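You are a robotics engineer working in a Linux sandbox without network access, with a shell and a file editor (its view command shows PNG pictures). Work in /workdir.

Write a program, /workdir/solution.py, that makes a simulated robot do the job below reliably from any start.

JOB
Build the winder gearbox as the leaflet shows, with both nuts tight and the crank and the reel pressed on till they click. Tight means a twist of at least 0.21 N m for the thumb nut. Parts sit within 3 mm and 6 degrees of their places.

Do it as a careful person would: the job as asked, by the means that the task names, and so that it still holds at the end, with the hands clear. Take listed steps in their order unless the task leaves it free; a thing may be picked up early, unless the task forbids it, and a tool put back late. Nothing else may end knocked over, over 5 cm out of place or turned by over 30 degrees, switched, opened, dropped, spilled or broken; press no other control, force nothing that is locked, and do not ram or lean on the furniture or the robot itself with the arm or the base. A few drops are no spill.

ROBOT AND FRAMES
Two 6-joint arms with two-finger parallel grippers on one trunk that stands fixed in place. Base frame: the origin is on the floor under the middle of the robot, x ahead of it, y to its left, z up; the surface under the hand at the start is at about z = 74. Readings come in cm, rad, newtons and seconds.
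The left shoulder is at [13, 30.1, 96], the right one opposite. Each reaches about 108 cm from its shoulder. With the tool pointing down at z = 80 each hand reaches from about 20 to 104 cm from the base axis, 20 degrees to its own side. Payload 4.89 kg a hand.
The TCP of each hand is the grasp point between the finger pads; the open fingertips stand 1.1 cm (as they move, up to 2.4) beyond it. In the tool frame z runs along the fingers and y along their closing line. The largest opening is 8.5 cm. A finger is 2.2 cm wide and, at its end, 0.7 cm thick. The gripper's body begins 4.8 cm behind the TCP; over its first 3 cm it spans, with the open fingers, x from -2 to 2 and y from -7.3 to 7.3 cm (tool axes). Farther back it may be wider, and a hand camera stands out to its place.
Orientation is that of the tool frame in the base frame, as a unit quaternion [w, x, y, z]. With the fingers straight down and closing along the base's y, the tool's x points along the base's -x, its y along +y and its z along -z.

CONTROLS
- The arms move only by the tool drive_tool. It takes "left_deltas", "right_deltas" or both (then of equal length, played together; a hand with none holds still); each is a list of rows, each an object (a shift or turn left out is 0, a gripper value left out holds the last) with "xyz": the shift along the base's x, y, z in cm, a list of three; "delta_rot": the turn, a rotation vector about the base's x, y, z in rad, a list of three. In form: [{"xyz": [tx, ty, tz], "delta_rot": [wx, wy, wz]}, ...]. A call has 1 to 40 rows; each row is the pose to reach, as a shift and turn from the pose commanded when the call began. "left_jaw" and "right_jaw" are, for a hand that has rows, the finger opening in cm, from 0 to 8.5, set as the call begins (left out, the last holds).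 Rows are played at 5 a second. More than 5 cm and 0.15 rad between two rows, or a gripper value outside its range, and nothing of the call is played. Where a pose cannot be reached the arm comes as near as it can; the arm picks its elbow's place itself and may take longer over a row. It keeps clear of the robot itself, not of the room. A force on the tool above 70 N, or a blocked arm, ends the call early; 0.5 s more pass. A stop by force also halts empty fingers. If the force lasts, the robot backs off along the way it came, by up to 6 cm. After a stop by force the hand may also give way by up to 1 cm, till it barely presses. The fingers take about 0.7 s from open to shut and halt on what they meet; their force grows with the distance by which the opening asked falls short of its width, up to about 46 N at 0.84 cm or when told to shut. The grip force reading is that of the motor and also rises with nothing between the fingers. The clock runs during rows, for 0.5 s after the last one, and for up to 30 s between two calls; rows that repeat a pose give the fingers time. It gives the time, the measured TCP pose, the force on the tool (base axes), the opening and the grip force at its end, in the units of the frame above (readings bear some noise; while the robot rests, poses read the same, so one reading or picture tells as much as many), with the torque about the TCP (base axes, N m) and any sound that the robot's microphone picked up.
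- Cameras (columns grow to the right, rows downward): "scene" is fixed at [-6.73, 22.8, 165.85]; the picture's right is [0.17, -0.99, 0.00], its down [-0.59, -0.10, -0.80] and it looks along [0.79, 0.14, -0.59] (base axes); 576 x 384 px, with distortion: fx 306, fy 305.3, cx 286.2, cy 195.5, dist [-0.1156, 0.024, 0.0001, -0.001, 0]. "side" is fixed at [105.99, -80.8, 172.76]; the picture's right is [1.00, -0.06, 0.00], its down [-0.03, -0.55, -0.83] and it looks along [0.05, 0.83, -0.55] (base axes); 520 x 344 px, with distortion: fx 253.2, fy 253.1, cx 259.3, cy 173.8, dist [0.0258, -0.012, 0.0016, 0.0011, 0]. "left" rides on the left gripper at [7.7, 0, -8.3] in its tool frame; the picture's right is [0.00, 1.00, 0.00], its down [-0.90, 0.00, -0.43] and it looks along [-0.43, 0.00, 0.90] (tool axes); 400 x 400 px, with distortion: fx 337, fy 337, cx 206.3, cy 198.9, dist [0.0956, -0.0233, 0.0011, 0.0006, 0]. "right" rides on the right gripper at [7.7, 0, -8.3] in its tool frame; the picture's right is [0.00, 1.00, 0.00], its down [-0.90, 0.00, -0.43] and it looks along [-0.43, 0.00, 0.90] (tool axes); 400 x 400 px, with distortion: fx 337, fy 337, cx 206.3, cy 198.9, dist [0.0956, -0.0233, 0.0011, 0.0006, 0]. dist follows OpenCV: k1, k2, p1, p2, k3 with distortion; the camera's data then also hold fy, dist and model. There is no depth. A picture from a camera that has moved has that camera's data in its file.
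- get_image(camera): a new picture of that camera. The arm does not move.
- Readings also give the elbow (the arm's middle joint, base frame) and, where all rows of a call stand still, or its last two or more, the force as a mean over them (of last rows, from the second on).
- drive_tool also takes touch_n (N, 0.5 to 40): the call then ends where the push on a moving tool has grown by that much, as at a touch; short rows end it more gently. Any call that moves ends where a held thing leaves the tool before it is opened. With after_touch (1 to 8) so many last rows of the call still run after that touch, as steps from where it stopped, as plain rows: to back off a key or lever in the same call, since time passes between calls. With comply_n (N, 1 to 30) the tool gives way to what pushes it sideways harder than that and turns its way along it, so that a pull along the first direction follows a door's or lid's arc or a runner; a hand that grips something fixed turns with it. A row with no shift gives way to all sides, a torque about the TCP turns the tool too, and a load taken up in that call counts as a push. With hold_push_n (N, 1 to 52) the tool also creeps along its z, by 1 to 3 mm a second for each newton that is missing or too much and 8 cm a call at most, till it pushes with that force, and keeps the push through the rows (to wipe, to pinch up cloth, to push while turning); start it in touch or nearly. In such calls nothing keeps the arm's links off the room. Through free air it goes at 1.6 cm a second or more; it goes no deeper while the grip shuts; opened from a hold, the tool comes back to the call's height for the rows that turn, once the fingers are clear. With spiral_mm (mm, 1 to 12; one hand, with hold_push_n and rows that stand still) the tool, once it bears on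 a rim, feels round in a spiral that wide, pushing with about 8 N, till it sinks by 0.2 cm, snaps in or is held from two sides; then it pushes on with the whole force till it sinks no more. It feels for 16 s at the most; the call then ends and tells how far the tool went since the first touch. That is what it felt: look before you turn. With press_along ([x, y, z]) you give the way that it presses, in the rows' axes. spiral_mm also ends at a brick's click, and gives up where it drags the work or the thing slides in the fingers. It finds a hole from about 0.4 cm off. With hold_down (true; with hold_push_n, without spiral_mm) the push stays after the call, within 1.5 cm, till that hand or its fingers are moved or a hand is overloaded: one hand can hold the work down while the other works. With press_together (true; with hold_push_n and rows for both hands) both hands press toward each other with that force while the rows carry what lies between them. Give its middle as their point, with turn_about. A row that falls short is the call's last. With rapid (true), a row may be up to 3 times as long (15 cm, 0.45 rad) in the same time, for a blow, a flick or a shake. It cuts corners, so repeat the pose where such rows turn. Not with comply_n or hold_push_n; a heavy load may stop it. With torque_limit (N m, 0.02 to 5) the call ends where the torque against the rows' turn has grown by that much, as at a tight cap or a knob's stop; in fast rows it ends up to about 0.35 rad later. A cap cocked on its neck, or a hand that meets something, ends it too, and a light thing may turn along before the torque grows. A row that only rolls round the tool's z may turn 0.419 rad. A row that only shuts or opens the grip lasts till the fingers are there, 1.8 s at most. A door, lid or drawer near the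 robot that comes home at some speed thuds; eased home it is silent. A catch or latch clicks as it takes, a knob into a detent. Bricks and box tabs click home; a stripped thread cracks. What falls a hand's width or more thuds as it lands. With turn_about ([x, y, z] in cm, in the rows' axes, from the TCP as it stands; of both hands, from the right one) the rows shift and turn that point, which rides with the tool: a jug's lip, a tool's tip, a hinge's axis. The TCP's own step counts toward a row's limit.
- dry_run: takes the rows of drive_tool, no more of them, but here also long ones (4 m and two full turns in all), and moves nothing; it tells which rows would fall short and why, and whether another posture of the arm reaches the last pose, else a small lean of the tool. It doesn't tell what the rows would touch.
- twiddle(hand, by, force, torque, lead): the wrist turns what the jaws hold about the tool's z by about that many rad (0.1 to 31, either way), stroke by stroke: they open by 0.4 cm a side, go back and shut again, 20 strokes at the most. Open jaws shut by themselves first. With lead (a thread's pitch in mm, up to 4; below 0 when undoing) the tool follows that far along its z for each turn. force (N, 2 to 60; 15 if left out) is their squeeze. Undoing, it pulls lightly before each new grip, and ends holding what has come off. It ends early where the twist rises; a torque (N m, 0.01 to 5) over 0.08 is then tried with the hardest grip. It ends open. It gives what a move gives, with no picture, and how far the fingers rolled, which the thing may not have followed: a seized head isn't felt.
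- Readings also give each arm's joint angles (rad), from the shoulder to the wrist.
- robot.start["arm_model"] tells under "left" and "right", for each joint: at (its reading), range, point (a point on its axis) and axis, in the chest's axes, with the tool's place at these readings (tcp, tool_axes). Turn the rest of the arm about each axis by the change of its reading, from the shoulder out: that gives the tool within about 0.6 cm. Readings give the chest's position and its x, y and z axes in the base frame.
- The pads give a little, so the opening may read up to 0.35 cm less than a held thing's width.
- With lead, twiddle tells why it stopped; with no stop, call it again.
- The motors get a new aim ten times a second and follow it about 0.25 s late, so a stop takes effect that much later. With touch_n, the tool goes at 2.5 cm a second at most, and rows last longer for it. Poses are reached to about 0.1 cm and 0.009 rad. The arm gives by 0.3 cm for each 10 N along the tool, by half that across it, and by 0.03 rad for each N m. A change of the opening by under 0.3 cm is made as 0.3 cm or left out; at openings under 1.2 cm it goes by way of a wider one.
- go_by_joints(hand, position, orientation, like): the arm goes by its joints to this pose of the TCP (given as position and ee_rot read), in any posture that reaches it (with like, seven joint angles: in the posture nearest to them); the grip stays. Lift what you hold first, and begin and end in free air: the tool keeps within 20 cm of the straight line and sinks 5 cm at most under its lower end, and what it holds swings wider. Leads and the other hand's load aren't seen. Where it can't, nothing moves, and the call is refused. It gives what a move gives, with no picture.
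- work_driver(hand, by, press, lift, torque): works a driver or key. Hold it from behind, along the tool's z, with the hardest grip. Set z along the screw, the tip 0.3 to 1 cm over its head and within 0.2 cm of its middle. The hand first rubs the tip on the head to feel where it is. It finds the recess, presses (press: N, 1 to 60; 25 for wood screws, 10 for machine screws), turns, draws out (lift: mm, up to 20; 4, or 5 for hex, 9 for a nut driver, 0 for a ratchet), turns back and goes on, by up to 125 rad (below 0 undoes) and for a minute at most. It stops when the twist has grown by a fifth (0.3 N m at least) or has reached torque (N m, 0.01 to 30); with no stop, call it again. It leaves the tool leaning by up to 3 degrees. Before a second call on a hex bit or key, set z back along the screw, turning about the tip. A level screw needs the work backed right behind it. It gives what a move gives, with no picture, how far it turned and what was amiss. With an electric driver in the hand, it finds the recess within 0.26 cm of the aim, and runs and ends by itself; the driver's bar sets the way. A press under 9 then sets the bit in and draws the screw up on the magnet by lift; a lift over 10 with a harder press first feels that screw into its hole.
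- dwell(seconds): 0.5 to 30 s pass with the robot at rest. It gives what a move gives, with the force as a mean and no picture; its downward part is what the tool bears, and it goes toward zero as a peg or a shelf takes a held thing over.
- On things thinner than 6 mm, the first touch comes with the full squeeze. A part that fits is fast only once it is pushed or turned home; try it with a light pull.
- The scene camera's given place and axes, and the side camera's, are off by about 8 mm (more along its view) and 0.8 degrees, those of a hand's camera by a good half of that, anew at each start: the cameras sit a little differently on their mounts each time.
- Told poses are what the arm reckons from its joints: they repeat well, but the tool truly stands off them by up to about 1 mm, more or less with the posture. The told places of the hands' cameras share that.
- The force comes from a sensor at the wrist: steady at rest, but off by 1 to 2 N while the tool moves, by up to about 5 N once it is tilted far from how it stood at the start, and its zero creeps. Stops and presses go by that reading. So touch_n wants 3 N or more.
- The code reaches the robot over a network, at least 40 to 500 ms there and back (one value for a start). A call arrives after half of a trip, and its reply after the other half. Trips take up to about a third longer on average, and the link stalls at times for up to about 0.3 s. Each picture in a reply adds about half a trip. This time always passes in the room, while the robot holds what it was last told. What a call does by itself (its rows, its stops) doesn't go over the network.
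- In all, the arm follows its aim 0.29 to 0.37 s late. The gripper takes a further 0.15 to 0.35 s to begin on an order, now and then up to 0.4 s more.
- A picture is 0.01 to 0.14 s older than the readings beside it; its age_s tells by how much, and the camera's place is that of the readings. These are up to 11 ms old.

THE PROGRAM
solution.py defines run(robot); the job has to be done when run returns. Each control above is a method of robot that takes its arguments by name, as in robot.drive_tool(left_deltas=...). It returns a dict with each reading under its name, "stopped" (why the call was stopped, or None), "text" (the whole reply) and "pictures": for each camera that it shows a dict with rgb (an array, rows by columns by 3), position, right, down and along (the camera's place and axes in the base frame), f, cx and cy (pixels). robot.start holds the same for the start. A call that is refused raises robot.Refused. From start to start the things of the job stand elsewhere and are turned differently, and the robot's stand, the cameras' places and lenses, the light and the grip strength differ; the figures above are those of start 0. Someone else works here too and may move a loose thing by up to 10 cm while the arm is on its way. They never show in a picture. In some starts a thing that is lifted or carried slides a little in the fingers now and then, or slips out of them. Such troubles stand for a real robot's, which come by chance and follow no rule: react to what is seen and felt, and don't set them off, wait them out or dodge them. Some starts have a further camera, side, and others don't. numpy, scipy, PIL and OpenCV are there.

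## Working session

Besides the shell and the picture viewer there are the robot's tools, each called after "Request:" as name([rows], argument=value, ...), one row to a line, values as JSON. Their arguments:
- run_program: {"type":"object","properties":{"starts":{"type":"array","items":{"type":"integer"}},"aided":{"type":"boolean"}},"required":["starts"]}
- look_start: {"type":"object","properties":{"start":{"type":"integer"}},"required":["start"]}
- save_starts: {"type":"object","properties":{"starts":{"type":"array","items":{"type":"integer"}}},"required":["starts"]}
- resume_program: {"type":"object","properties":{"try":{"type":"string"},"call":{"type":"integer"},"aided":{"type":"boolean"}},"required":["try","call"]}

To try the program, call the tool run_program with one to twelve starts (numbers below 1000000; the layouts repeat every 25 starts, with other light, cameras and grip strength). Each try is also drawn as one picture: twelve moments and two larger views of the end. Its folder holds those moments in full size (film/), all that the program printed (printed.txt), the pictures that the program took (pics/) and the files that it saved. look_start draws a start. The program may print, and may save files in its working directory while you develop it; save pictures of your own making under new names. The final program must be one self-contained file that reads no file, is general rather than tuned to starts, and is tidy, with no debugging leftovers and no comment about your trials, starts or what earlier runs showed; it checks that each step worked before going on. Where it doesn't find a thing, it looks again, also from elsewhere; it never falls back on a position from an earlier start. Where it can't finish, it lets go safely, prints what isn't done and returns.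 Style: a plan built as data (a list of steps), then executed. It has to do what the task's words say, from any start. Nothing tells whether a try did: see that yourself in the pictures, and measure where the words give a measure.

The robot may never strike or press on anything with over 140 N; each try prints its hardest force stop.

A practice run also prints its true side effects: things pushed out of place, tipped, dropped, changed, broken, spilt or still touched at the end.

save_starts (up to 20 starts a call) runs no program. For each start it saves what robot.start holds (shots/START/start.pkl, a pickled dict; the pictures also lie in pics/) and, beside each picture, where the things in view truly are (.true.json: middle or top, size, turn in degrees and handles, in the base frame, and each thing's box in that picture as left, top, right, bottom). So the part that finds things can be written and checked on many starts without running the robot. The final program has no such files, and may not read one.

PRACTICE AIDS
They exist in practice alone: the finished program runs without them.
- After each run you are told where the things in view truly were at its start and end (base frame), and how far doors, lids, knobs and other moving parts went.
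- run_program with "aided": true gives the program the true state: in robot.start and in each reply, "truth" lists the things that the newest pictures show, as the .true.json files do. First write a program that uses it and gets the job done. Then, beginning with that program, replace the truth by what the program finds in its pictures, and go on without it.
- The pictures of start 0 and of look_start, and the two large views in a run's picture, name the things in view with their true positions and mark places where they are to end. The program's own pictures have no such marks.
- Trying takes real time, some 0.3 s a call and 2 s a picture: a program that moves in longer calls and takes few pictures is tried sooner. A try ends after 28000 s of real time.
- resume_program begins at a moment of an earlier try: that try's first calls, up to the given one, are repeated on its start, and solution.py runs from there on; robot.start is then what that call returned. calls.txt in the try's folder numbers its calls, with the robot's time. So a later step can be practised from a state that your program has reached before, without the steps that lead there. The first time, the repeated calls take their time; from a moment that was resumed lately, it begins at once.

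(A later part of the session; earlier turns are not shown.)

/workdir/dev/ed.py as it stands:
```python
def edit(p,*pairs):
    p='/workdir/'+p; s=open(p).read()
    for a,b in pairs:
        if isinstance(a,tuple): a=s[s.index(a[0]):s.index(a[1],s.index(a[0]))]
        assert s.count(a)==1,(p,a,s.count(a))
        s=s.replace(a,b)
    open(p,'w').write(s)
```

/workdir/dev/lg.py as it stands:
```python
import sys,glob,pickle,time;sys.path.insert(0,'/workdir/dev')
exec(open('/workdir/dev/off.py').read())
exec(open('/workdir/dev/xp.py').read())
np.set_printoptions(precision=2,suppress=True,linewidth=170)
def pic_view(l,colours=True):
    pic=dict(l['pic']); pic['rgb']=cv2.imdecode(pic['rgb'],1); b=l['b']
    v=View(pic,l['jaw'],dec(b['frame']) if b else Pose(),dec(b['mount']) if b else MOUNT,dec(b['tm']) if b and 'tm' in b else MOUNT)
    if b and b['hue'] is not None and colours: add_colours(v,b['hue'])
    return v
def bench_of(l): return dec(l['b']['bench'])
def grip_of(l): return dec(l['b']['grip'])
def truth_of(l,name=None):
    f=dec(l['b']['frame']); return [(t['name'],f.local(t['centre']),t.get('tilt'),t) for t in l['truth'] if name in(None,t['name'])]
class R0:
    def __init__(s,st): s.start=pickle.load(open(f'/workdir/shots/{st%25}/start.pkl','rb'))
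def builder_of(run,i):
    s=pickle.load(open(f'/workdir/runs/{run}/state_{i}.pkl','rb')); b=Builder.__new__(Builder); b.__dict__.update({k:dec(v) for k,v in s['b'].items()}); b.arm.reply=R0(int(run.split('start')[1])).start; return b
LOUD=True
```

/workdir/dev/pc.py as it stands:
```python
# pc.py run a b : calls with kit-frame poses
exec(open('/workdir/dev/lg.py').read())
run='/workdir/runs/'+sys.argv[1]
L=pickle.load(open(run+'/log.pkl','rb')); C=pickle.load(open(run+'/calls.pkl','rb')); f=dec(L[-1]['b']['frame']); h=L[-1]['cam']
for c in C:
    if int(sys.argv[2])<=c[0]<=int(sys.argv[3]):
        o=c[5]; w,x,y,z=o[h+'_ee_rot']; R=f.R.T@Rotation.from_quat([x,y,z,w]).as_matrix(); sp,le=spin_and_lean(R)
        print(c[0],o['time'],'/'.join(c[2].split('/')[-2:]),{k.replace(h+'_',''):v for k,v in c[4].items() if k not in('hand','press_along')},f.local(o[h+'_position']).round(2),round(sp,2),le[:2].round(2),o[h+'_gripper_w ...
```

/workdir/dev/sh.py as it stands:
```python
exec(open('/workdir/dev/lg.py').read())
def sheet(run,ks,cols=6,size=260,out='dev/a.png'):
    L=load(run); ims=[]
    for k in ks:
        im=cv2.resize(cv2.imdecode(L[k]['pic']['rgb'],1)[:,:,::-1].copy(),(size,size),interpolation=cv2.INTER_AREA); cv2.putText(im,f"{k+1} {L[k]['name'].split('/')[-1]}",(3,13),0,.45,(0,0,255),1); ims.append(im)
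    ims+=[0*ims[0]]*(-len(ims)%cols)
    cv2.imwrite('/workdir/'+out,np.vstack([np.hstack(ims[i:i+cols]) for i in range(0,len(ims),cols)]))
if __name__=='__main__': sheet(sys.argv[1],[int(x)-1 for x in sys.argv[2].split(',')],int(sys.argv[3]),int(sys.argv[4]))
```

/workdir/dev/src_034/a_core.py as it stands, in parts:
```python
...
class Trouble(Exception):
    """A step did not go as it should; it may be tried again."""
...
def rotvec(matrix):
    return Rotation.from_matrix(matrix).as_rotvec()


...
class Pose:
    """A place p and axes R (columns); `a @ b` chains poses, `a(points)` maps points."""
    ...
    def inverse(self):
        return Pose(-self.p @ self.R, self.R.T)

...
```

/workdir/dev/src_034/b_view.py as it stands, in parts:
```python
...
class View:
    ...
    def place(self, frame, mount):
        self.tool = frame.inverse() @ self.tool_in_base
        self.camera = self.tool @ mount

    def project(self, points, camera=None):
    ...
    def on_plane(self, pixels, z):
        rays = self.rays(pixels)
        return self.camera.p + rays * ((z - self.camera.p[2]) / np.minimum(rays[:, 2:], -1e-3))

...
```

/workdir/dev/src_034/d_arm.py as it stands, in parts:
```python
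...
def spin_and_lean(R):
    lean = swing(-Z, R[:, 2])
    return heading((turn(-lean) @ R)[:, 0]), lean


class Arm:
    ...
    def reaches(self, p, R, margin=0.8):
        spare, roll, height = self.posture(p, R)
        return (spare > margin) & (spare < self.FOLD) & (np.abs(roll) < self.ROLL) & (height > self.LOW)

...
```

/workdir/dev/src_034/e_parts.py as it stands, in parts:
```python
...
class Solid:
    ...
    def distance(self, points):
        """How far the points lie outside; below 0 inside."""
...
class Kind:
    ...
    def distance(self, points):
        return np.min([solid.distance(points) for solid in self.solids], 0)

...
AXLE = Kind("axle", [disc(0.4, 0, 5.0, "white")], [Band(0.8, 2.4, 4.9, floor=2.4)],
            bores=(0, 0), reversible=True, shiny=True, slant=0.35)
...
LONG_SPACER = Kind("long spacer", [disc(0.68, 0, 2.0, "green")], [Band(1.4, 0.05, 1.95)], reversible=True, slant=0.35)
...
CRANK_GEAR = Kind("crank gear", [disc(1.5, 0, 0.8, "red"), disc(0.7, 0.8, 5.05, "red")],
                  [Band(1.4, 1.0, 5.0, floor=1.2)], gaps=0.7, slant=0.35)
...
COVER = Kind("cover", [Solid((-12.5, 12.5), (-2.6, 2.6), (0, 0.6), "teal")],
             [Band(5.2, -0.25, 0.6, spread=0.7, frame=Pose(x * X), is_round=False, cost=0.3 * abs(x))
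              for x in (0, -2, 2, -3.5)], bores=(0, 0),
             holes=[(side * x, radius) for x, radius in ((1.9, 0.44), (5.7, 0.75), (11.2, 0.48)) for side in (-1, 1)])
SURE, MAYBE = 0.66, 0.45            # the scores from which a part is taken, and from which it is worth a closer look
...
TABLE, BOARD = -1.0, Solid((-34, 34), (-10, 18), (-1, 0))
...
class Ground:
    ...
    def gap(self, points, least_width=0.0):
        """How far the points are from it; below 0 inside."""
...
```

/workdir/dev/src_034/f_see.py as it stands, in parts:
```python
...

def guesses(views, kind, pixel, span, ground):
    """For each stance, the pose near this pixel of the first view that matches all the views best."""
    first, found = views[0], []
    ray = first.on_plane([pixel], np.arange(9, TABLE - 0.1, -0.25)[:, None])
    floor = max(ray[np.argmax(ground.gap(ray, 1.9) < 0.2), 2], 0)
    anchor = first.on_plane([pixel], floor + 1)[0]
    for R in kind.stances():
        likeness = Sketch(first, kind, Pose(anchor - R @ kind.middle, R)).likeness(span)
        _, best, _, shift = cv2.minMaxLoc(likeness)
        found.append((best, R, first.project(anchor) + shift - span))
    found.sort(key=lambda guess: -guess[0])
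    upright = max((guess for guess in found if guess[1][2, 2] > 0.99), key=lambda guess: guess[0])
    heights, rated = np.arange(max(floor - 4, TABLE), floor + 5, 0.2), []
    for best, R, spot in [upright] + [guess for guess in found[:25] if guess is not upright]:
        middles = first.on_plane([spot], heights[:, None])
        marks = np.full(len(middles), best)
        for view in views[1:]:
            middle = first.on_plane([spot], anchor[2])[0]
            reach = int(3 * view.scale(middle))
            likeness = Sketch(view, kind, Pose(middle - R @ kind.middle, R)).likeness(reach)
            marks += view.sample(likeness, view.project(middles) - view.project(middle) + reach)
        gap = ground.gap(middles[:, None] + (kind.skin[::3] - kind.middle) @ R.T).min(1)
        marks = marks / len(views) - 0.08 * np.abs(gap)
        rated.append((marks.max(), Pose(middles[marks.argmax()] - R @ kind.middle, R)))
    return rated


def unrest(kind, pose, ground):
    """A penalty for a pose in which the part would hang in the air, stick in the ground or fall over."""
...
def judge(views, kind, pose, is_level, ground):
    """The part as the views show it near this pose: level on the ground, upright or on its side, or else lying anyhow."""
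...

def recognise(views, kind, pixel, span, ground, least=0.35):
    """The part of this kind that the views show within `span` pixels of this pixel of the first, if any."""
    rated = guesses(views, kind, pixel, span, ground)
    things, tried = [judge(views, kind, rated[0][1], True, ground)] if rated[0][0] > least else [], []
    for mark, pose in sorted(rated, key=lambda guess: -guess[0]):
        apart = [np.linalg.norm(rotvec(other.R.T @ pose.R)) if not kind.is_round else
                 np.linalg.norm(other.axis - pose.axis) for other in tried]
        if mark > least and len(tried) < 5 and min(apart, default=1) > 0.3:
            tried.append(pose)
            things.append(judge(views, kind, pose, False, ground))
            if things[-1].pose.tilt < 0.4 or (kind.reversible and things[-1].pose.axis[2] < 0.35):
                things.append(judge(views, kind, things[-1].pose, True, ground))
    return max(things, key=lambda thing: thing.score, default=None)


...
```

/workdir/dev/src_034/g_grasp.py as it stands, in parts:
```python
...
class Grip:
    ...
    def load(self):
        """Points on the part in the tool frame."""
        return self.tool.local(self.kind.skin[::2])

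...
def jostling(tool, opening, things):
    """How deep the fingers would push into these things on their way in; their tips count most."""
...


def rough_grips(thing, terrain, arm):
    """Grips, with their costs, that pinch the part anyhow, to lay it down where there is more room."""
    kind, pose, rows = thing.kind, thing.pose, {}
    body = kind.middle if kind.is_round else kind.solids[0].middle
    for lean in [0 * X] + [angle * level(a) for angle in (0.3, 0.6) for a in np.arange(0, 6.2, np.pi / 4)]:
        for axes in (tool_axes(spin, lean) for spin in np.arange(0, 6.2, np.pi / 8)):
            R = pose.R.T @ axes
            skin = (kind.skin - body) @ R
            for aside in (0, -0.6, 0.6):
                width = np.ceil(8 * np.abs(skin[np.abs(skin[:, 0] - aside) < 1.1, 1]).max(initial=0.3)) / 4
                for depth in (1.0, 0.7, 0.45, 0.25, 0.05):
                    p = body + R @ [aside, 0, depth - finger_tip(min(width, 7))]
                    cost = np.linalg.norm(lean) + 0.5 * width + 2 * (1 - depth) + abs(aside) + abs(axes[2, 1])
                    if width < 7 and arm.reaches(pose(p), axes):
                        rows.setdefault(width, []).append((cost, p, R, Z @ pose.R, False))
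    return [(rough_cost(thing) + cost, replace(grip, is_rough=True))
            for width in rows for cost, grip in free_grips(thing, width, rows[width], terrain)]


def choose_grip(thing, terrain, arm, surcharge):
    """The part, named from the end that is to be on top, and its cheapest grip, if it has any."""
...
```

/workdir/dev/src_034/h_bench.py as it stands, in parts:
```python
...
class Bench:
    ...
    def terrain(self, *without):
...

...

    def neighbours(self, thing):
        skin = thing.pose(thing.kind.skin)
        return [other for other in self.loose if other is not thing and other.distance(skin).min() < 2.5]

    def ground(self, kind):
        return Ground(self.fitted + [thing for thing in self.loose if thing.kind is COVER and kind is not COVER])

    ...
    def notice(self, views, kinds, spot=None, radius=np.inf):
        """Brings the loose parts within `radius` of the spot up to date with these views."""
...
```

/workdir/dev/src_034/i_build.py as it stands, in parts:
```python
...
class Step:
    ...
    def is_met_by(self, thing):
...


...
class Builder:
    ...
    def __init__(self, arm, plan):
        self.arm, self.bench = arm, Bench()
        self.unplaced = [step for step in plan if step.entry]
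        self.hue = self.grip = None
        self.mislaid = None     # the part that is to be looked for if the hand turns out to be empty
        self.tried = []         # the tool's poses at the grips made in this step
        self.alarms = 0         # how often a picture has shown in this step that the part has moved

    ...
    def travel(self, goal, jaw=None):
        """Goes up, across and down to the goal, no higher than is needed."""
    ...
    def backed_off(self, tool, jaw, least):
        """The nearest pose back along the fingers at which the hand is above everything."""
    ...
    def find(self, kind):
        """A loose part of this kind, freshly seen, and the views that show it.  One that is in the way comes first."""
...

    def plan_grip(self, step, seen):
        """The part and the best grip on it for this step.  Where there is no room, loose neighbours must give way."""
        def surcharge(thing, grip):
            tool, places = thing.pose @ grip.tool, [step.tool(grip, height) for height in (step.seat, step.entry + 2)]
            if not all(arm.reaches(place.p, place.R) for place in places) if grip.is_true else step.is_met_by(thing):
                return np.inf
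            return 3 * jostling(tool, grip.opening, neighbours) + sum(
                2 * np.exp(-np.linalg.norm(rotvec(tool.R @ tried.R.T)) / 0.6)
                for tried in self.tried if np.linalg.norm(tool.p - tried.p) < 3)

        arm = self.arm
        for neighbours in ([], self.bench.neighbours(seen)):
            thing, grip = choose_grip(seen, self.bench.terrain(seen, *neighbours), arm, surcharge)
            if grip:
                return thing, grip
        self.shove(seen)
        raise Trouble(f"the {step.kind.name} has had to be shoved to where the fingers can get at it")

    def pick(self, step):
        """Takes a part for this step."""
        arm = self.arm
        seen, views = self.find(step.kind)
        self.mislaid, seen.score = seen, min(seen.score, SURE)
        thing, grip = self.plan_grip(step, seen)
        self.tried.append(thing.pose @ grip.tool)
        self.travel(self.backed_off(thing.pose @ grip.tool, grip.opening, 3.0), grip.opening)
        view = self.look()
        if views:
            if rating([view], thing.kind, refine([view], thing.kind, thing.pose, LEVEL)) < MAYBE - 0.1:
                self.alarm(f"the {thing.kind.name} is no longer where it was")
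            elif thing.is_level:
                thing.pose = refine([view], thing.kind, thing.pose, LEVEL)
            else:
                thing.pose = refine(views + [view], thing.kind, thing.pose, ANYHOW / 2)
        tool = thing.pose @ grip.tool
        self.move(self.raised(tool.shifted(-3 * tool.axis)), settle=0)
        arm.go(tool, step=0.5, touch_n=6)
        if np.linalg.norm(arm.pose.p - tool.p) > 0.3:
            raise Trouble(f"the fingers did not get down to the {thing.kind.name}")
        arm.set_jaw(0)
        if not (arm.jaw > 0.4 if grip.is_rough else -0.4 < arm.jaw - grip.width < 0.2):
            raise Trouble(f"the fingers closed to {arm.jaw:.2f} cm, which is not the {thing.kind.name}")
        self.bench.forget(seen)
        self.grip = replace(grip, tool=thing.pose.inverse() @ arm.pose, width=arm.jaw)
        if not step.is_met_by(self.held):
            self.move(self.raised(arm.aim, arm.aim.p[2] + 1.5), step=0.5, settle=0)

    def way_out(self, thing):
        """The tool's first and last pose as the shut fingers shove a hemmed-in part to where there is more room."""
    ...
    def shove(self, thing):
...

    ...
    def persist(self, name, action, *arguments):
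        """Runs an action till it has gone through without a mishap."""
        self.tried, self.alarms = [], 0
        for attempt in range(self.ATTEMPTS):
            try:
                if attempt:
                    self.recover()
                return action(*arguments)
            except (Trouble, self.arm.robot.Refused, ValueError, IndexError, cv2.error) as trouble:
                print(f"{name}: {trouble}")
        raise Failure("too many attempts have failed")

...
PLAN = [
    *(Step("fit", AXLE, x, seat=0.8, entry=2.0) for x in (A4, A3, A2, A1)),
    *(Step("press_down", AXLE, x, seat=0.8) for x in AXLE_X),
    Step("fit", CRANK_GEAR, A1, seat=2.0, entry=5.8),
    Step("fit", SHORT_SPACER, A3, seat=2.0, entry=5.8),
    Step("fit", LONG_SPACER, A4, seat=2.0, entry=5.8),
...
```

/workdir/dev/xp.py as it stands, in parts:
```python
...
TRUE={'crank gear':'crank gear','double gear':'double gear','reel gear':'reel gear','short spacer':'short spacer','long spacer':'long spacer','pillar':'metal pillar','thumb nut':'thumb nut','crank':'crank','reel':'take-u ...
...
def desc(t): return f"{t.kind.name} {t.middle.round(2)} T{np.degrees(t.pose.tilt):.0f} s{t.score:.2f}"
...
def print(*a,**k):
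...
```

```bash
cd /workdir && python3 dev/pc.py 034_start194 205 226 | cut -c1-260; python3 dev/sh.py 034_start194 47,48,49,53,57,69 3 400
```

```text
206 418.9 inspect/travel {'deltas': 8, 'jaw': 8.5} [13.18 -3.2  10.43] -0.96 [0.22 0.15] 8.51 [0.1 0.1 0.1] None
208 430.2 pick/travel {'deltas': 10, 'jaw': 1.95} [ 7.28 -5.49  6.16] -1.47 [ 0. -0.] 1.95 [ 0.6 -0.1  0.3] None
210 431.7 pick/pick {'deltas': 1} [ 7.27 -5.47  5.69] -1.5 [0. 0.] 1.95 [ 0.4  0.2 -0.3] None
211 432.9 pick/pick {'touch_n': 6, 'deltas': 7} [ 7.26 -5.48  5.49] -1.5 [0. 0.] 1.95 [0.1 0.4 0. ] stopped in row 3 (left hand): the force on the too
212 434.6 recover/recover {'deltas': 2, 'jaw': 3.45} [ 7.26 -5.48  5.5 ] -1.5 [0. 0.] 3.47 [0.2 0.5 0. ] None
213 435.9 recover/withdraw {'deltas': 2} [ 7.29 -5.48  6.49] -1.5 [0. 0.] 3.47 [ 0.2  0.4 -0.2] None
214 437.4 recover/withdraw {'deltas': 3} [ 7.27 -5.47  8.51] -1.5 [0. 0.] 3.47 [ 0.   0.6 -0.4] None
215 440.1 look_round/travel {'deltas': 9, 'jaw': 8.5} [ 9.22 -7.53 23.25] -0.97 [ 0. -0.] 8.51 [ 0.   0.1 -0.5] None
217 447.2 inspect/travel {'deltas': 9, 'jaw': 8.5} [ 2.32 -7.45 10.76] -0.96 [0.   0.01] 8.51 [0.6 0.3 0.1] None
219 450.1 inspect/travel {'deltas': 8, 'jaw': 8.5} [13.27 -3.2  10.45] -0.96 [0.21 0.14] 8.51 [0.4 0.1 0. ] None
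221 464.9 pick/travel {'deltas': 28, 'jaw': 1.95} [ 7.18 -4.94  6.28] 1.65 [-0.  0.] 1.95 [ 0.4 -0.1  0.1] None
223 466.3 pick/pick {'deltas': 1} [ 7.23 -5.09  5.73] 1.63 [ 0.   -0.01] 1.95 [-0.1  0.1 -0.1] None
224 467.6 pick/pick {'touch_n': 6, 'deltas': 8} [ 7.26 -5.05  5.5 ] 1.63 [ 0.   -0.01] 1.95 [0.9 0.1 1.2] stopped in row 3 (left hand): the force on the too
225 469.3 recover/recover {'deltas': 2, 'jaw': 3.45} [ 7.25 -5.06  5.5 ] 1.63 [ 0.   -0.01] 3.44 [ 0.1 -0.  -0.1] None
226 470.8 recover/withdraw {'deltas': 3} [ 7.21 -5.04  6.47] 1.63 [ 0.   -0.01] 3.44 [-0.2  0.1 -0.3] None
```

View /workdir/dev/a.png

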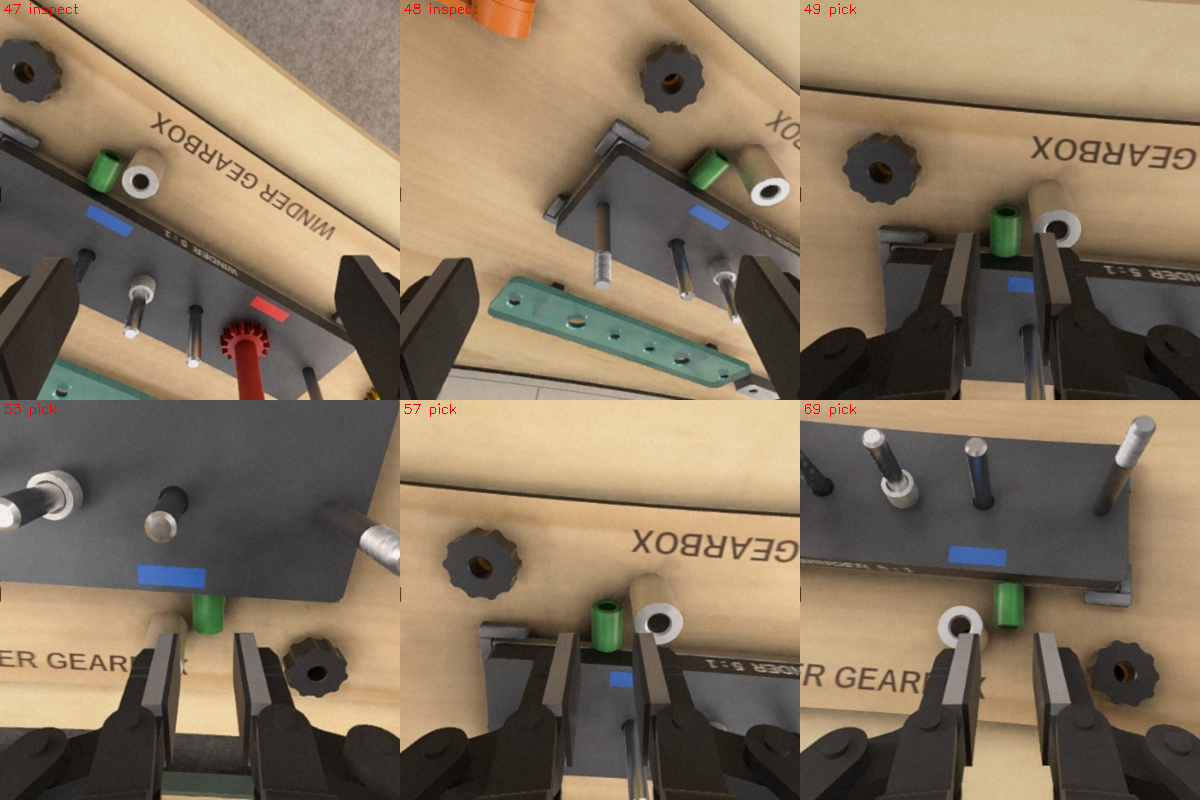

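```bash
cd /workdir && grep -v "^  File\|^    " runs/034_start178/trace.txt | sed 's/survey cpu \([0-9]*\).*CLUTTER/survey cpu \1 CLUTTER/' | tail -48 | grep -v look_round | cut -c1-170; python3 dev/sh.py 034_start178 19,20,21,25,29,33 3 400
```

```text
[54 t124 p17]   down? h-seat -0.03 xy [ 0.01 -0.  ] F[-0.1 -0.1  1.2] w0.77 | stopped in row 12 (left hand): the force on the tool changed by 
[58 t128 p18]   left truth-est [ 0.12 -0.15 -0.11] T0
[58 t128 p18] STEP 1 fit the axle at x = +1.9 cm
[65 t140 p19]   picked w0.77 pitch10 rest0 true1 rough0 open1.8 tip[-0.07  0.05  2.78]
[68 t144 p19] INJECT drop at [-4.08  3.    4.51] axle
[70 t147 p19] PRINT fit the axle at x = +1.9 cm: a move was cut short (injected: the held thing left the tool)
[70 t147 p19]   RECOVER [-3.82  2.94  9.7 ] F[-0.6 -0.4  1. ] w0.00 | 
[79 t168 p22]   inspect axle [-6.74  8.98  0.4 ] T90 s0.76 -> axle [-6.92  8.94  0.4 ] T90 s0.72 truth-est [ 0.14 -0.19 -0.11] T90
[83 t180 p23] PRINT fit the axle at x = +1.9 cm: the fingers did not get down to the axle
[83 t180 p23]   RECOVER [-4.34  9.17  4.49] F[-0.6 -0.1  2. ] w1.67 | stopped in row 4 (left hand): the force on the tool changed by as much as was asked
[92 t200 p26]   inspect axle [-6.92  8.93  0.4 ] T90 s0.75 -> axle [-6.9   8.93  0.4 ] T90 s0.72 truth-est [ 0.13 -0.18 -0.11] T90
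[96 t211 p27] PRINT fit the axle at x = +1.9 cm: the fingers did not get down to the axle
[96 t211 p27]   RECOVER [-4.73  8.94  4.5 ] F[-0.5  0.2  1.7] w1.72 | stopped in row 5 (left hand): the force on the tool changed by as much as was asked
[105 t231 p30]   inspect axle [-6.73  8.94  0.4 ] T90 s0.77 -> axle [-6.89  8.93  0.4 ] T90 s0.73 truth-est [ 0.11 -0.17 -0.11] T90
[109 t244 p31] PRINT fit the axle at x = +1.9 cm: the fingers did not get down to the axle
[109 t244 p31]   RECOVER [-5.35  8.84  4.17] F[ 0.2 -0.5  2.1] w2.64 | stopped in row 5 (left hand): the force on the tool changed by as much as was asked
[118 t265 p34]   inspect axle [-6.95  8.92  0.4 ] T90 s0.76 -> axle [-6.89  8.92  0.4 ] T90 s0.72 truth-est [ 0.11 -0.17 -0.11] T90
[120 t276 p35] PRINT fit the axle at x = +1.9 cm: the axle is no longer where it was
[120 t276 p35]   RECOVER [-6.89  8.32  5.2 ] F[-0.6 -0.6  0.8] w7.13 | 
[129 t298 p38]   inspect axle [-6.87  8.95  0.4 ] T90 s0.77 -> axle [-6.75  8.95  0.4 ] T90 s0.71 truth-est [-0.03 -0.19 -0.11] T90
[133 t310 p39] PRINT fit the axle at x = +1.9 cm: the fingers did not get down to the axle
[133 t310 p39]   RECOVER [-6.88  8.46  3.4 ] F[ 0.1 -1.8  2.7] w7.15 | stopped in row 7 (left hand): the force on the tool changed by as much as was asked
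[142 t327 p42]   inspect axle [-6.76  8.95  0.4 ] T90 s0.76 -> axle [-6.88  8.93  0.4 ] T90 s0.70 truth-est [ 0.1  -0.18 -0.11] T90
[146 t339 p43] PRINT fit the axle at x = +1.9 cm: the fingers did not get down to the axle
[146 t339 p43]   RECOVER [-3.37  9.05  4.45] F[-0.9 -0.4  1.9] w2.60 | stopped in row 4 (left hand): the force on the tool changed by as much as was asked
[155 t360 p46]   inspect axle [-6.95  8.94  0.4 ] T90 s0.75 -> axle [-6.89  8.92  0.4 ] T90 s0.69 truth-est [ 0.12 -0.17 -0.11] T90
[159 t374 p47] PRINT fit the axle at x = +1.9 cm: the fingers did not get down to the axle
[159 t374 p47]   RECOVER [-5.31  8.98  4.2 ] F[-0.6 -0.5 -0.1] w2.60 | stopped in row 5 (left hand): the force on the tool changed by as much as was asked
[168 t396 p50]   inspect axle [-6.92  8.92  0.4 ] T90 s0.75 -> axle [-6.91  8.94  0.4 ] T90 s0.71 truth-est [ 0.13 -0.19 -0.11] T90
[170 t407 p51] PRINT fit the axle at x = +1.9 cm: the axle is no longer where it was
[170 t407 p51]   RECOVER [-6.96  8.36  5.24] F[-0.4 -0.3  0.2] w7.04 | 
[179 t428 p54]   inspect axle [-6.88  8.94  0.4 ] T90 s0.77 -> axle [-6.88  8.93  0.4 ] T90 s0.70 truth-est [ 0.11 -0.18 -0.11] T90
[183 t441 p55] PRINT fit the axle at x = +1.9 cm: the fingers did not get down to the axle
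[183 t441 p55] Traceback (most recent call last):
<run_path>.Failure: too many attempts have failed

[184 t443 p55] PRINT FAILED at 1    raise Failure("too many attempts have failed")
<run_path>.Failure: too many attempts have failed
```

View /workdir/dev/a.png

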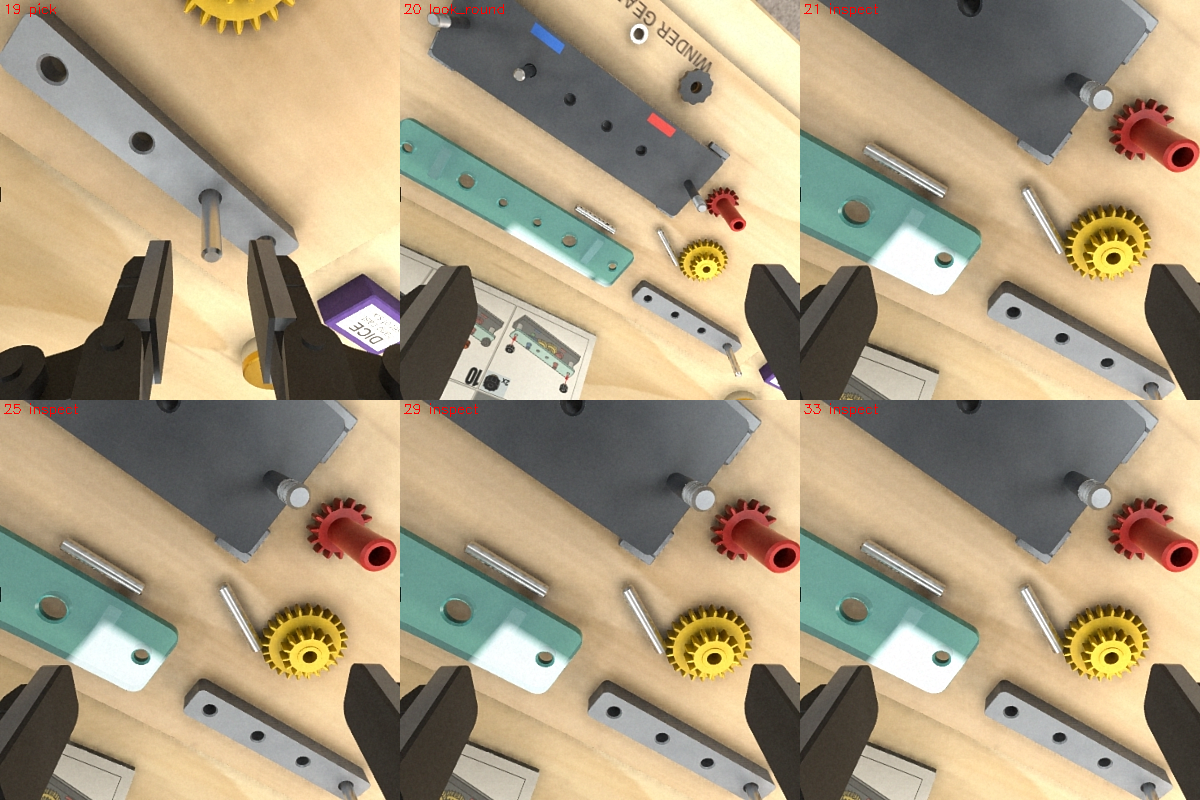

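```bash
cd /workdir && for r in 183 199; do grep -v "^  File\|^    " runs/034_start$r/trace.txt | sed 's/survey cpu \([0-9]*\).*CLUTTER.*/survey cpu \1/' | tail -22 | cut -c1-220; echo; done
```

```text
[61 t140 p19]   left truth-est [-0.09  0.04  0.02] T0
[61 t140 p19] STEP 2 fit the axle at x = -1.9 cm
[68 t151 p20]   picked w0.77 pitch20 rest0 true1 rough0 open1.8 tip[-0.2   0.2   2.87]
[71 t155 p21]   held truth-est [-0.07  0.06 -0.03] T0
[73 t160 p21]   down? h-seat 0.03 xy [0.08 0.05] F[0.4 0.3 1.7] w0.77 | stopped in row 12 (left hand): the force on the tool changed by as 
[77 t164 p22]   left truth-est [-0.04  0.11  0.02] T0
[77 t164 p22] STEP 3 fit the axle at x = -5.7 cm
[84 t175 p23]   picked w0.77 pitch20 rest0 true1 rough0 open1.8 tip[ 0.01 -0.03  2.8 ]
[86 t178 p23] INJECT drop at [-21.15   8.85   5.59] axle
[88 t180 p23] PRINT fit the axle at x = -5.7 cm: a move was cut short (injected: the held thing left the tool)
[88 t180 p23]   RECOVER [-20.54   8.48  10.64] F[-0.4 -0.3  0.8] w0.00 | 
[93 t187 p24]   look_round axle [-21.22   8.88   8.02] T2 s1.00 -> axle [-29.15  13.5    2.5 ] T0 s0.54 truth-est [ 0.84 -0.58  1.22] T0
[109 t211 p32]   survey cpu 40
[125 t267 p40]   survey cpu 38
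[141 t322 p48]   survey cpu 47
[157 t378 p56]   survey cpu 45
[157 t378 p56] Traceback (most recent call last):
<run_path>.Failure: no axle is to be seen

[158 t410 p56] PRINT FAILED at 3 n find
<run_path>.Failure: no axle is to be seen


[165 t324 p39]   picked w1.36 pitch0 rest0 true1 rough0 open1.8 tip[0.02 0.04 2.86]
[168 t329 p39] INJECT drop at [-5.79 -0.03  7.58] crank gear
[170 t332 p39] PRINT fit the crank gear at x = -5.7 cm: a move was cut short (injected: the held thing left the tool)
[170 t332 p39]   RECOVER [-5.81 -0.02 12.89] F[-0.1  0.3 -0.3] w0.00 | 
[175 t339 p40]   look_round crank gear [-5.78 -0.03 10.1 ] T0 s1.00 -> crank gear [-6.94 -0.76  5.75] T19 s0.62 truth-est [0.98 0.3  2.07] T15
[191 t366 p48]   survey cpu 50
[195 t403 p50]   inspect crank gear [-7.49 -0.49  6.55] T18 s0.73 -> None truth-est [1.53 0.04 1.28] T15
[197 t406 p51]   look_round crank gear [-7.49 -0.49  6.55] T18 s0.73 -> crank gear [-6.98 -0.72  5.31] T21 s0.57 truth-est [1.01 0.27 2.51] T15
[213 t434 p59]   survey cpu 49
[217 t470 p61]   inspect crank gear [-7.52 -0.51  6.54] T18 s0.72 -> None truth-est [1.55 0.06 1.29] T15
[219 t474 p62]   look_round crank gear [-7.52 -0.51  6.54] T18 s0.72 -> crank gear [-6.97 -0.71  5.31] T21 s0.57 truth-est [1.01 0.25 2.52] T15
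[235 t502 p70]   survey cpu 53
[251 t558 p78]   survey cpu 41
[255 t596 p80]   inspect crank gear [-7.84  0.04  6.19] T17 s0.71 -> None truth-est [ 1.88 -0.5   1.64] T15
[257 t600 p81]   look_round crank gear [-7.84  0.04  6.19] T17 s0.71 -> crank gear [-7.07 -0.77  4.93] T23 s0.64 truth-est [1.11 0.32 2.89] T15
[261 t609 p83]   inspect crank gear [-7.07 -0.77  4.93] T23 s0.64 -> None truth-est [1.11 0.32 2.89] T15
[261 t609 p83] Traceback (most recent call last):
<run_path>.Failure: no crank gear is to be seen

[262 t612 p83] PRINT FAILED at 8 
<run_path>.Failure: no crank gear is to be seen
```

```bash
cd /workdir && python3 - <<'E'
exec(open('dev/lg.py').read())
ims=[]
for run,ks in (('034_start183',(24,26,34)),('034_start199',(40,49,50))):
    L=pickle.load(open(f'runs/{run}/log.pkl','rb'))
    for k in ks: ims.append(cv2.imdecode(L[k-1]['pic']['rgb'],1)[...,::-1])
cv2.imwrite('dev/a.png',np.vstack([np.hstack(ims[:3]),np.hstack(ims[3:])]))
E
```

```text
(no output)
```

View /workdir/dev/a.png

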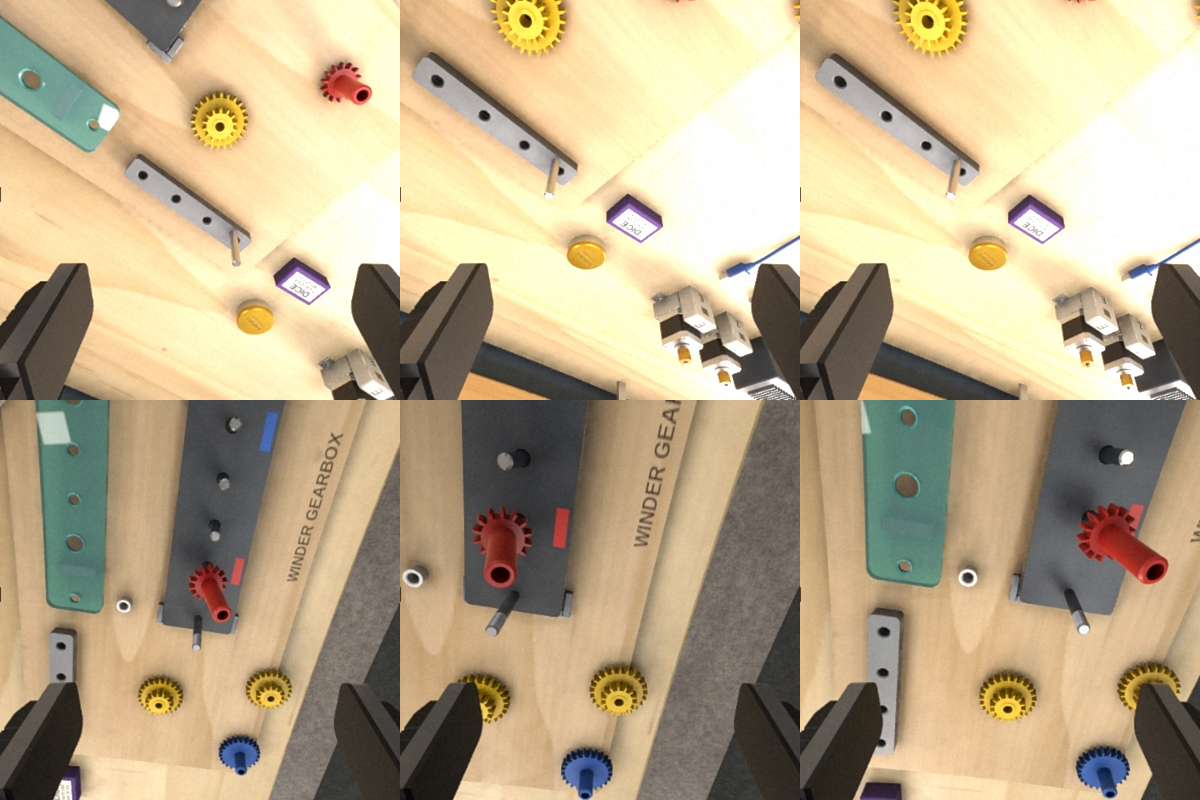

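```bash
cd /workdir && python3 - <<'E'
exec(open('dev/lg.py').read())
run='034_start199'
L=pickle.load(open(f'runs/{run}/log.pkl','rb'))
for k in (50,61,80,83):
    B=bench_of(L[k]); print(k,[desc(t) for t in B.loose if t.kind is CRANK_GEAR], [(c,t) for n,c,t,_ in truth_of(L[k-1],'crank gear')])
V=[pic_view(L[48]),pic_view(L[49])]; B=bench_of(L[49])
g=B.ground(CRANK_GEAR)
c=truth_of(L[49],'crank gear')[0][1]
px=V[0].project(c)
for mark,pose in sorted(guesses(V,CRANK_GEAR,px,25,g),key=lambda x:-x[0])[:6]:
    t=judge(V,CRANK_GEAR,pose,False,g); print(round(mark,2),pose(CRANK_GEAR.middle),desc(t),round(unrest(CRANK_GEAR,t.pose,g),2))
run='034_start183'
L=pickle.load(open(f'runs/{run}/log.pkl','rb'))
for k in (24,26,34):
    v=pic_view(L[k-1]); B=bench_of(L[k-1]); c=[c for n,c,t,_ in truth_of(L[k-1],'steel axle') if c[0]<-20][0]
    t=judge([v],AXLE,Pose(c-2.5*Z),True,B.ground(AXLE)); print(k,c,desc(t),[desc(t) for t in bench_of(L[k]).loose if t.kind is AXLE], np.mean(v.rgb[...,0]>250))
E
```

```text
50 [] [(array([-5.96, -0.46,  7.83]), 15)]
61 [] [(array([-5.96, -0.46,  7.83]), 15)]
80 [] [(array([-5.96, -0.46,  7.83]), 15)]Traceback (most recent call last):
  File "<stdin>", line 5, in <module>
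IndexError: list index out of range
```

```bash
cd /workdir && python3 - <<'E'
exec(open('dev/lg.py').read())
run='034_start199'
L=pickle.load(open(f'runs/{run}/log.pkl','rb'))
V=[pic_view(L[48]),pic_view(L[49])]; B=bench_of(L[49])
g=B.ground(CRANK_GEAR)
c=truth_of(L[49],'crank gear')[0][1]
px=V[0].project(c)
for mark,pose in sorted(guesses(V,CRANK_GEAR,px,25,g),key=lambda x:-x[0])[:6]:
    t=judge(V,CRANK_GEAR,pose,False,g); print(round(mark,2),pose(CRANK_GEAR.middle),desc(t),round(unrest(CRANK_GEAR,t.pose,g),2))
run='034_start183'
L=pickle.load(open(f'runs/{run}/log.pkl','rb'))
for k in (24,26,34):
    v=pic_view(L[k-1]); B=bench_of(L[k-1]); c=[c for n,c,t,_ in truth_of(L[k-1],'steel axle') if c[0]<-20][0]
    t=judge([v],AXLE,Pose(c-2.5*Z),True,B.ground(AXLE)); print(k,c,desc(t),[desc(t) for t in bench_of(L[k]).loose if t.kind is AXLE], np.mean(v.rgb[...,0]>250))
E
```

```text
0.46 [-6.58  0.25  4.4 ] crank gear [-6.76  0.32  4.27] T147 s0.45 0.01
0.45 [-6.5  -0.52  4.4 ] crank gear [-6.66 -0.48  4.11] T151 s0.43 0.02
0.41 [-5.81  0.11  4.4 ] crank gear [-6.06 -0.17  4.16] T168 s0.40 0.02
0.4 [-6.07  0.86  4.4 ] crank gear [-6.16  0.87  4.4 ] T147 s0.40 0.0
0.39 [-5.99 -0.46  4.  ] crank gear [-6.29 -0.16  3.79] T165 s0.43 0.04
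0.38 [-6.73 -0.36  6.  ] crank gear [-6.45 -0.24  6.44] T16 s0.42 0.02
24 [-28.31  12.92   3.72] axle [-28.25  12.88   3.7 ] T0 s0.54 ['axle [-29.15  13.5    2.5 ] T0 s0.54'] 0.5438125
26 [-28.31  12.92   3.72] axle [-28.23  12.85   3.7 ] T0 s0.73 ['axle [-29.15  13.5    2.5 ] T0 s0.54'] 0.65873125
34 [-28.31  12.92   3.72] axle [-28.24  12.84   3.7 ] T0 s0.69 ['axle [41.54 20.12  1.5 ] T0 s0.58', 'axle [36.97 18.8  -0.6 ] T90 s0.54'] 0.6653625
```

```bash
cd /workdir
python3 - <<'E'
exec(open('dev/ed.py').read())
edit('src/i_build.py',
(('    def plan_grip(self, step, seen):','        self.travel(self.backed_off(thing.pose @ grip.tool, grip.opening, 3.0), grip.opening)'),
'''    def plan_grip(self, step, seen, yielding):
        """The part and the best grip on it for this step, if there is any, where these things give way to the fingers."""
        def surcharge(thing, grip):
            tool, places = thing.pose @ grip.tool, [step.tool(grip, height) for height in (step.seat, step.entry + 2)]
            if not all(arm.reaches(place.p, place.R) for place in places) if grip.is_true else step.is_met_by(thing):
                return np.inf
            return 3 * jostling(tool, grip.opening, yielding) + sum(
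                2 * np.exp(-np.linalg.norm(rotvec(tool.R @ tried.R.T)) / 0.6)
                for tried in self.tried if np.linalg.norm(tool.p - tried.p) < 3)

        arm = self.arm
        return choose_grip(seen, self.bench.terrain(seen, *yielding), arm, surcharge)

    def pick(self, step):
        """Takes a part for this step.  If it is hemmed in: takes a neighbour instead, or squeezes in, or shoves it."""
        seen, views = self.find(step.kind)
        self.mislaid, seen.score = seen, min(seen.score, SURE)
        neighbours = self.bench.neighbours(seen)
        movable = [other for other in neighbours if other.kind is not COVER and not other.is_racked]
        if sum(np.linalg.norm(tried.p - seen.middle) < 4.5 for tried in self.tried) % 4 < 3:
            for chosen, yielding in [(seen, [])] + [(other, []) for other in movable] + [(seen, neighbours)]:
                thing, grip = self.plan_grip(step, chosen, yielding)
                if grip:
                    return self.take(step, chosen, views, thing, replace(grip, is_true=grip.is_true and chosen is seen))
        self.tried.append(Pose(seen.middle))
        self.shove(seen)
        raise Trouble(f"the {step.kind.name} has had to be shoved to where the fingers can get at it")

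    def take(self, step, seen, views, thing, grip):
        """Takes the part seen in these views by this grip, after a last look from just above it."""
        arm, self.mislaid = self.arm, seen
        self.tried.append(thing.pose @ grip.tool)
'''))
E
cat dev/ed.py; grep -n "def take" -A8 src/i_build.py
```

```text
def edit(p,*pairs):
    p='/workdir/'+p; s=open(p).read()
    for a,b in pairs:
        if isinstance(a,tuple): a=s[s.index(a[0]):s.index(a[1],s.index(a[0]))]
        assert s.count(a)==1,(p,a,s.count(a))
        s=s.replace(a,b)
    open(p,'w').write(s)
265:    def take(self, step, seen, views, thing, grip):
266-        """Takes the part seen in these views by this grip, after a last look from just above it."""
267-        arm, self.mislaid = self.arm, seen
268-        self.tried.append(thing.pose @ grip.tool)
269-        self.travel(self.backed_off(thing.pose @ grip.tool, grip.opening, 3.0), grip.opening)
270-        view = self.look()
271-        if views:
272-            if rating([view], thing.kind, refine([view], thing.kind, thing.pose, LEVEL)) < MAYBE - 0.1:
273-                self.alarm(f"the {thing.kind.name} is no longer where it was")
```

```bash
cd /workdir && python3 - <<'E'
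exec(open('dev/ed.py').read())
edit('src/i_build.py',
('''        self.mislaid, seen.score = seen, min(seen.score, SURE)
''','''        self.mislaid, self.misses, seen.score = seen, self.misses + 1, min(seen.score, SURE)
'''),
('''        if sum(np.linalg.norm(tried.p - seen.middle) < 4.5 for tried in self.tried) % 4 < 3:
''','''        if self.misses % 4:
'''),
('''        self.tried.append(Pose(seen.middle))
''',''),
('''        self.grip = replace(grip, tool=thing.pose.inverse() @ arm.pose, width=arm.jaw)
''','''        self.grip, self.misses = replace(grip, tool=thing.pose.inverse() @ arm.pose, width=arm.jaw), 0
'''),
('''        self.alarms = 0         # how often''','''        self.misses = 0         # how many of them in a row have taken nothing
        self.alarms = 0         # how often'''),
('self.tried, self.alarms = [], 0','self.tried, self.misses, self.alarms = [], 0, 0'))
edit('src/g_grasp.py',('for aside in (0, -0.6, 0.6):','for aside in (0, -0.55, 0.55, -0.9, 0.9):'))
edit('src/h_bench.py',(('    def neighbours(self, thing):','    def ground('),'''    def neighbours(self, thing):
        """The loose things close to this one, the closest first."""
        gaps = {other: other.distance(thing.pose(thing.kind.skin)).min() for other in self.loose if other is not thing}
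        return sorted((other for other in gaps if gaps[other] < 2.5), key=gaps.get)

'''))
edit('src/f_see.py',
(('def guesses(views, kind, pixel, span, ground):','    anchor = first.on_plane'),'''def guesses(views, kind, pixel, span, ground, floor):
    """For each stance, the pose near this pixel of the first view and this height that matches all the views best."""
    first, found = views[0], []
'''),
(('def recognise(views, kind, pixel, span, ground, least=0.35):','    things, tried = ['),'''def recognise(views, kind, pixel, span, ground, least=0.35):
    """The part of this kind that the views show within `span` pixels of this pixel of the first, if any."""
    ray = views[0].on_plane([pixel], np.arange(10, TABLE - 0.1, -0.25)[:, None])
    floor = max(ray[np.argmax(ground.gap(ray, 1.9) < 0.2), 2], 0)
    perch = ray[np.argmax(ground.gap(ray) < 0.6 * kind.radius), 2] - 1      # it may have caught on the tip of a shaft
    rated = guesses(views, kind, pixel, span, ground, floor)
    if perch > floor + 3 and len(views) > 1:
        rated += guesses(views, kind, pixel, span, ground, perch)
'''))
E
cat src/*.py > /tmp/chk.py && python3 -m pyflakes /tmp/chk.py 2>/dev/null; cat dev/off.py | head; cat > dev/t_pk.py <<'E'
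exec(open('/workdir/dev/lg.py').read())
def at(run,i,k,kind,n=3):
    b=builder_of(run,i); L=pickle.load(open(f'/workdir/runs/{run}/log.pkl','rb')); b.bench=bench_of(L[k-1]); b.tried=[]; b.misses=0
    V=[pic_view(L[k-2]),pic_view(L[k-1])]
    T=[c for n_,c,t,_ in truth_of(L[k-1],TRUE[kind.name])]
    seen=max((t for t in b.bench.loose if t.kind is kind and not t.is_racked),key=lambda t:t.score-0.01*np.linalg.norm(t.middle-V[0].on_plane([V[0].centre],0)[0]))
    t0=time.time(); b.bench.notice(V,b.kinds,seen.middle,5.0)
    seen=min((t for t in b.bench.loose if t.kind is kind),key=lambda t:np.linalg.norm(t.middle-seen.middle))
    print(run,desc(seen),min(T,key=lambda c:np.linalg.norm(c-seen.middle)),round(time.time()-t0))
    b.find=lambda kind:(seen,V)
    b.shove=lambda t:print('  shove',[(p.p,round(spin_and_lean(p.R)[0],2)) for p in b.way_out(t)])
    def take(step,chosen,views,th,g):
        tool=th.pose@g.tool; b.tried.append(tool)
        print('  take',desc(chosen),'tool',tool.p,'axis',tool.axis,'closing',tool.R[:,1],'w',g.width,g.opening,'rough',g.is_rough,'true',g.is_true,'jost',round(jostling(tool,g.opening,b.bench.neighbours(chosen)),2))
    b.take=take
    for _ in range(n):
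        t0=time.time()
        try: b.pick(PLAN[i])
        except Trouble as e: print('  ',e)
        print('   cpu',round(time.time()-t0))
if __name__=='__main__':
    at('034_start199',8,50,CRANK_GEAR,1); at('034_start194',10,48,LONG_SPACER,1); at('034_start178',1,22,AXLE,4)
E
python3 dev/t_pk.py
```

```text
import sys,glob,pickle,time;sys.path.insert(0,'/workdir/dev')
from mont import *
for f in sorted(glob.glob('/workdir/src/[a-y]_*.py')): exec(compile(open(f).read(),f,'exec'))
np.set_printoptions(precision=3,suppress=True,linewidth=170)
def load(f): return pickle.load(open(f'/workdir/runs/{f}/log.pkl','rb'))
def mkview(l,frame=Pose(),mount=MOUNT): return View(l['pic'],l['state'][l['cam']+'_gripper_width'],frame,mount,MOUNT)
def canvas(v,c=None,half=200,s=2,gamma=0.8):
    c=np.array([199.5,199.5]) if c is None else np.round(c)+.5
    im=cv2.getRectSubPix(np.uint8(255*(v.rgb[:,:,::-1]/255)**gamma),(2*half,2*half),(float(c[0]),float(c[1])))
    im=cv2.resize(im,None,fx=s,fy=s,interpolation=cv2.INTER_CUBIC)
034_start199 crank gear [-5.97 -0.55  7.77] T15 s0.79 [-5.96 -0.46  7.83] 2
  take crank gear [-5.97 -0.55  7.77] T15 s0.66 tool [-6.23 -1.23 10.49] axis [ 0.09  0.24 -0.97] closing [ 0.93 -0.36  0.  ] w 1.4 3.2 rough False true False jost 0
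   cpu 1
034_start194 long spacer [ 7.21 -4.66  0.68] T90 s0.79 [ 7.19 -4.73  0.71] 2
  take pillar [ 5.47 -6.27  1.55] T0 s0.94 tool [ 5.47 -6.27  4.09] axis [ 0.  0. -1.] closing [-0.94 -0.34  0.  ] w 1.8 3.6 rough False true False jost 0.0
   cpu 4
034_start178 axle [-6.92  8.94  0.4 ] T90 s0.72 [-6.77  8.75  0.29] 1
  take axle [-6.92  8.94  0.4 ] T90 s0.66 tool [-6.92  8.04  2.21] axis [ 0.  0. -1.] closing [ 1. -0. -0.] w 5.25 7.05 rough True true False jost 0.0
   cpu 3
  take axle [-6.92  8.94  0.4 ] T90 s0.66 tool [-6.92  8.04  2.21] axis [ 0.  0. -1.] closing [-1.  0.  0.] w 5.25 7.05 rough True true False jost 0.0
   cpu 2
  take axle [-6.92  8.94  0.4 ] T90 s0.66 tool [-6.92  8.04  2.21] axis [ 0.  0. -1.] closing [ 1. -0. -0.] w 5.25 7.05 rough True true False jost 0.0
   cpu 3
   the fingers cannot get at the axle
   cpu 0
```

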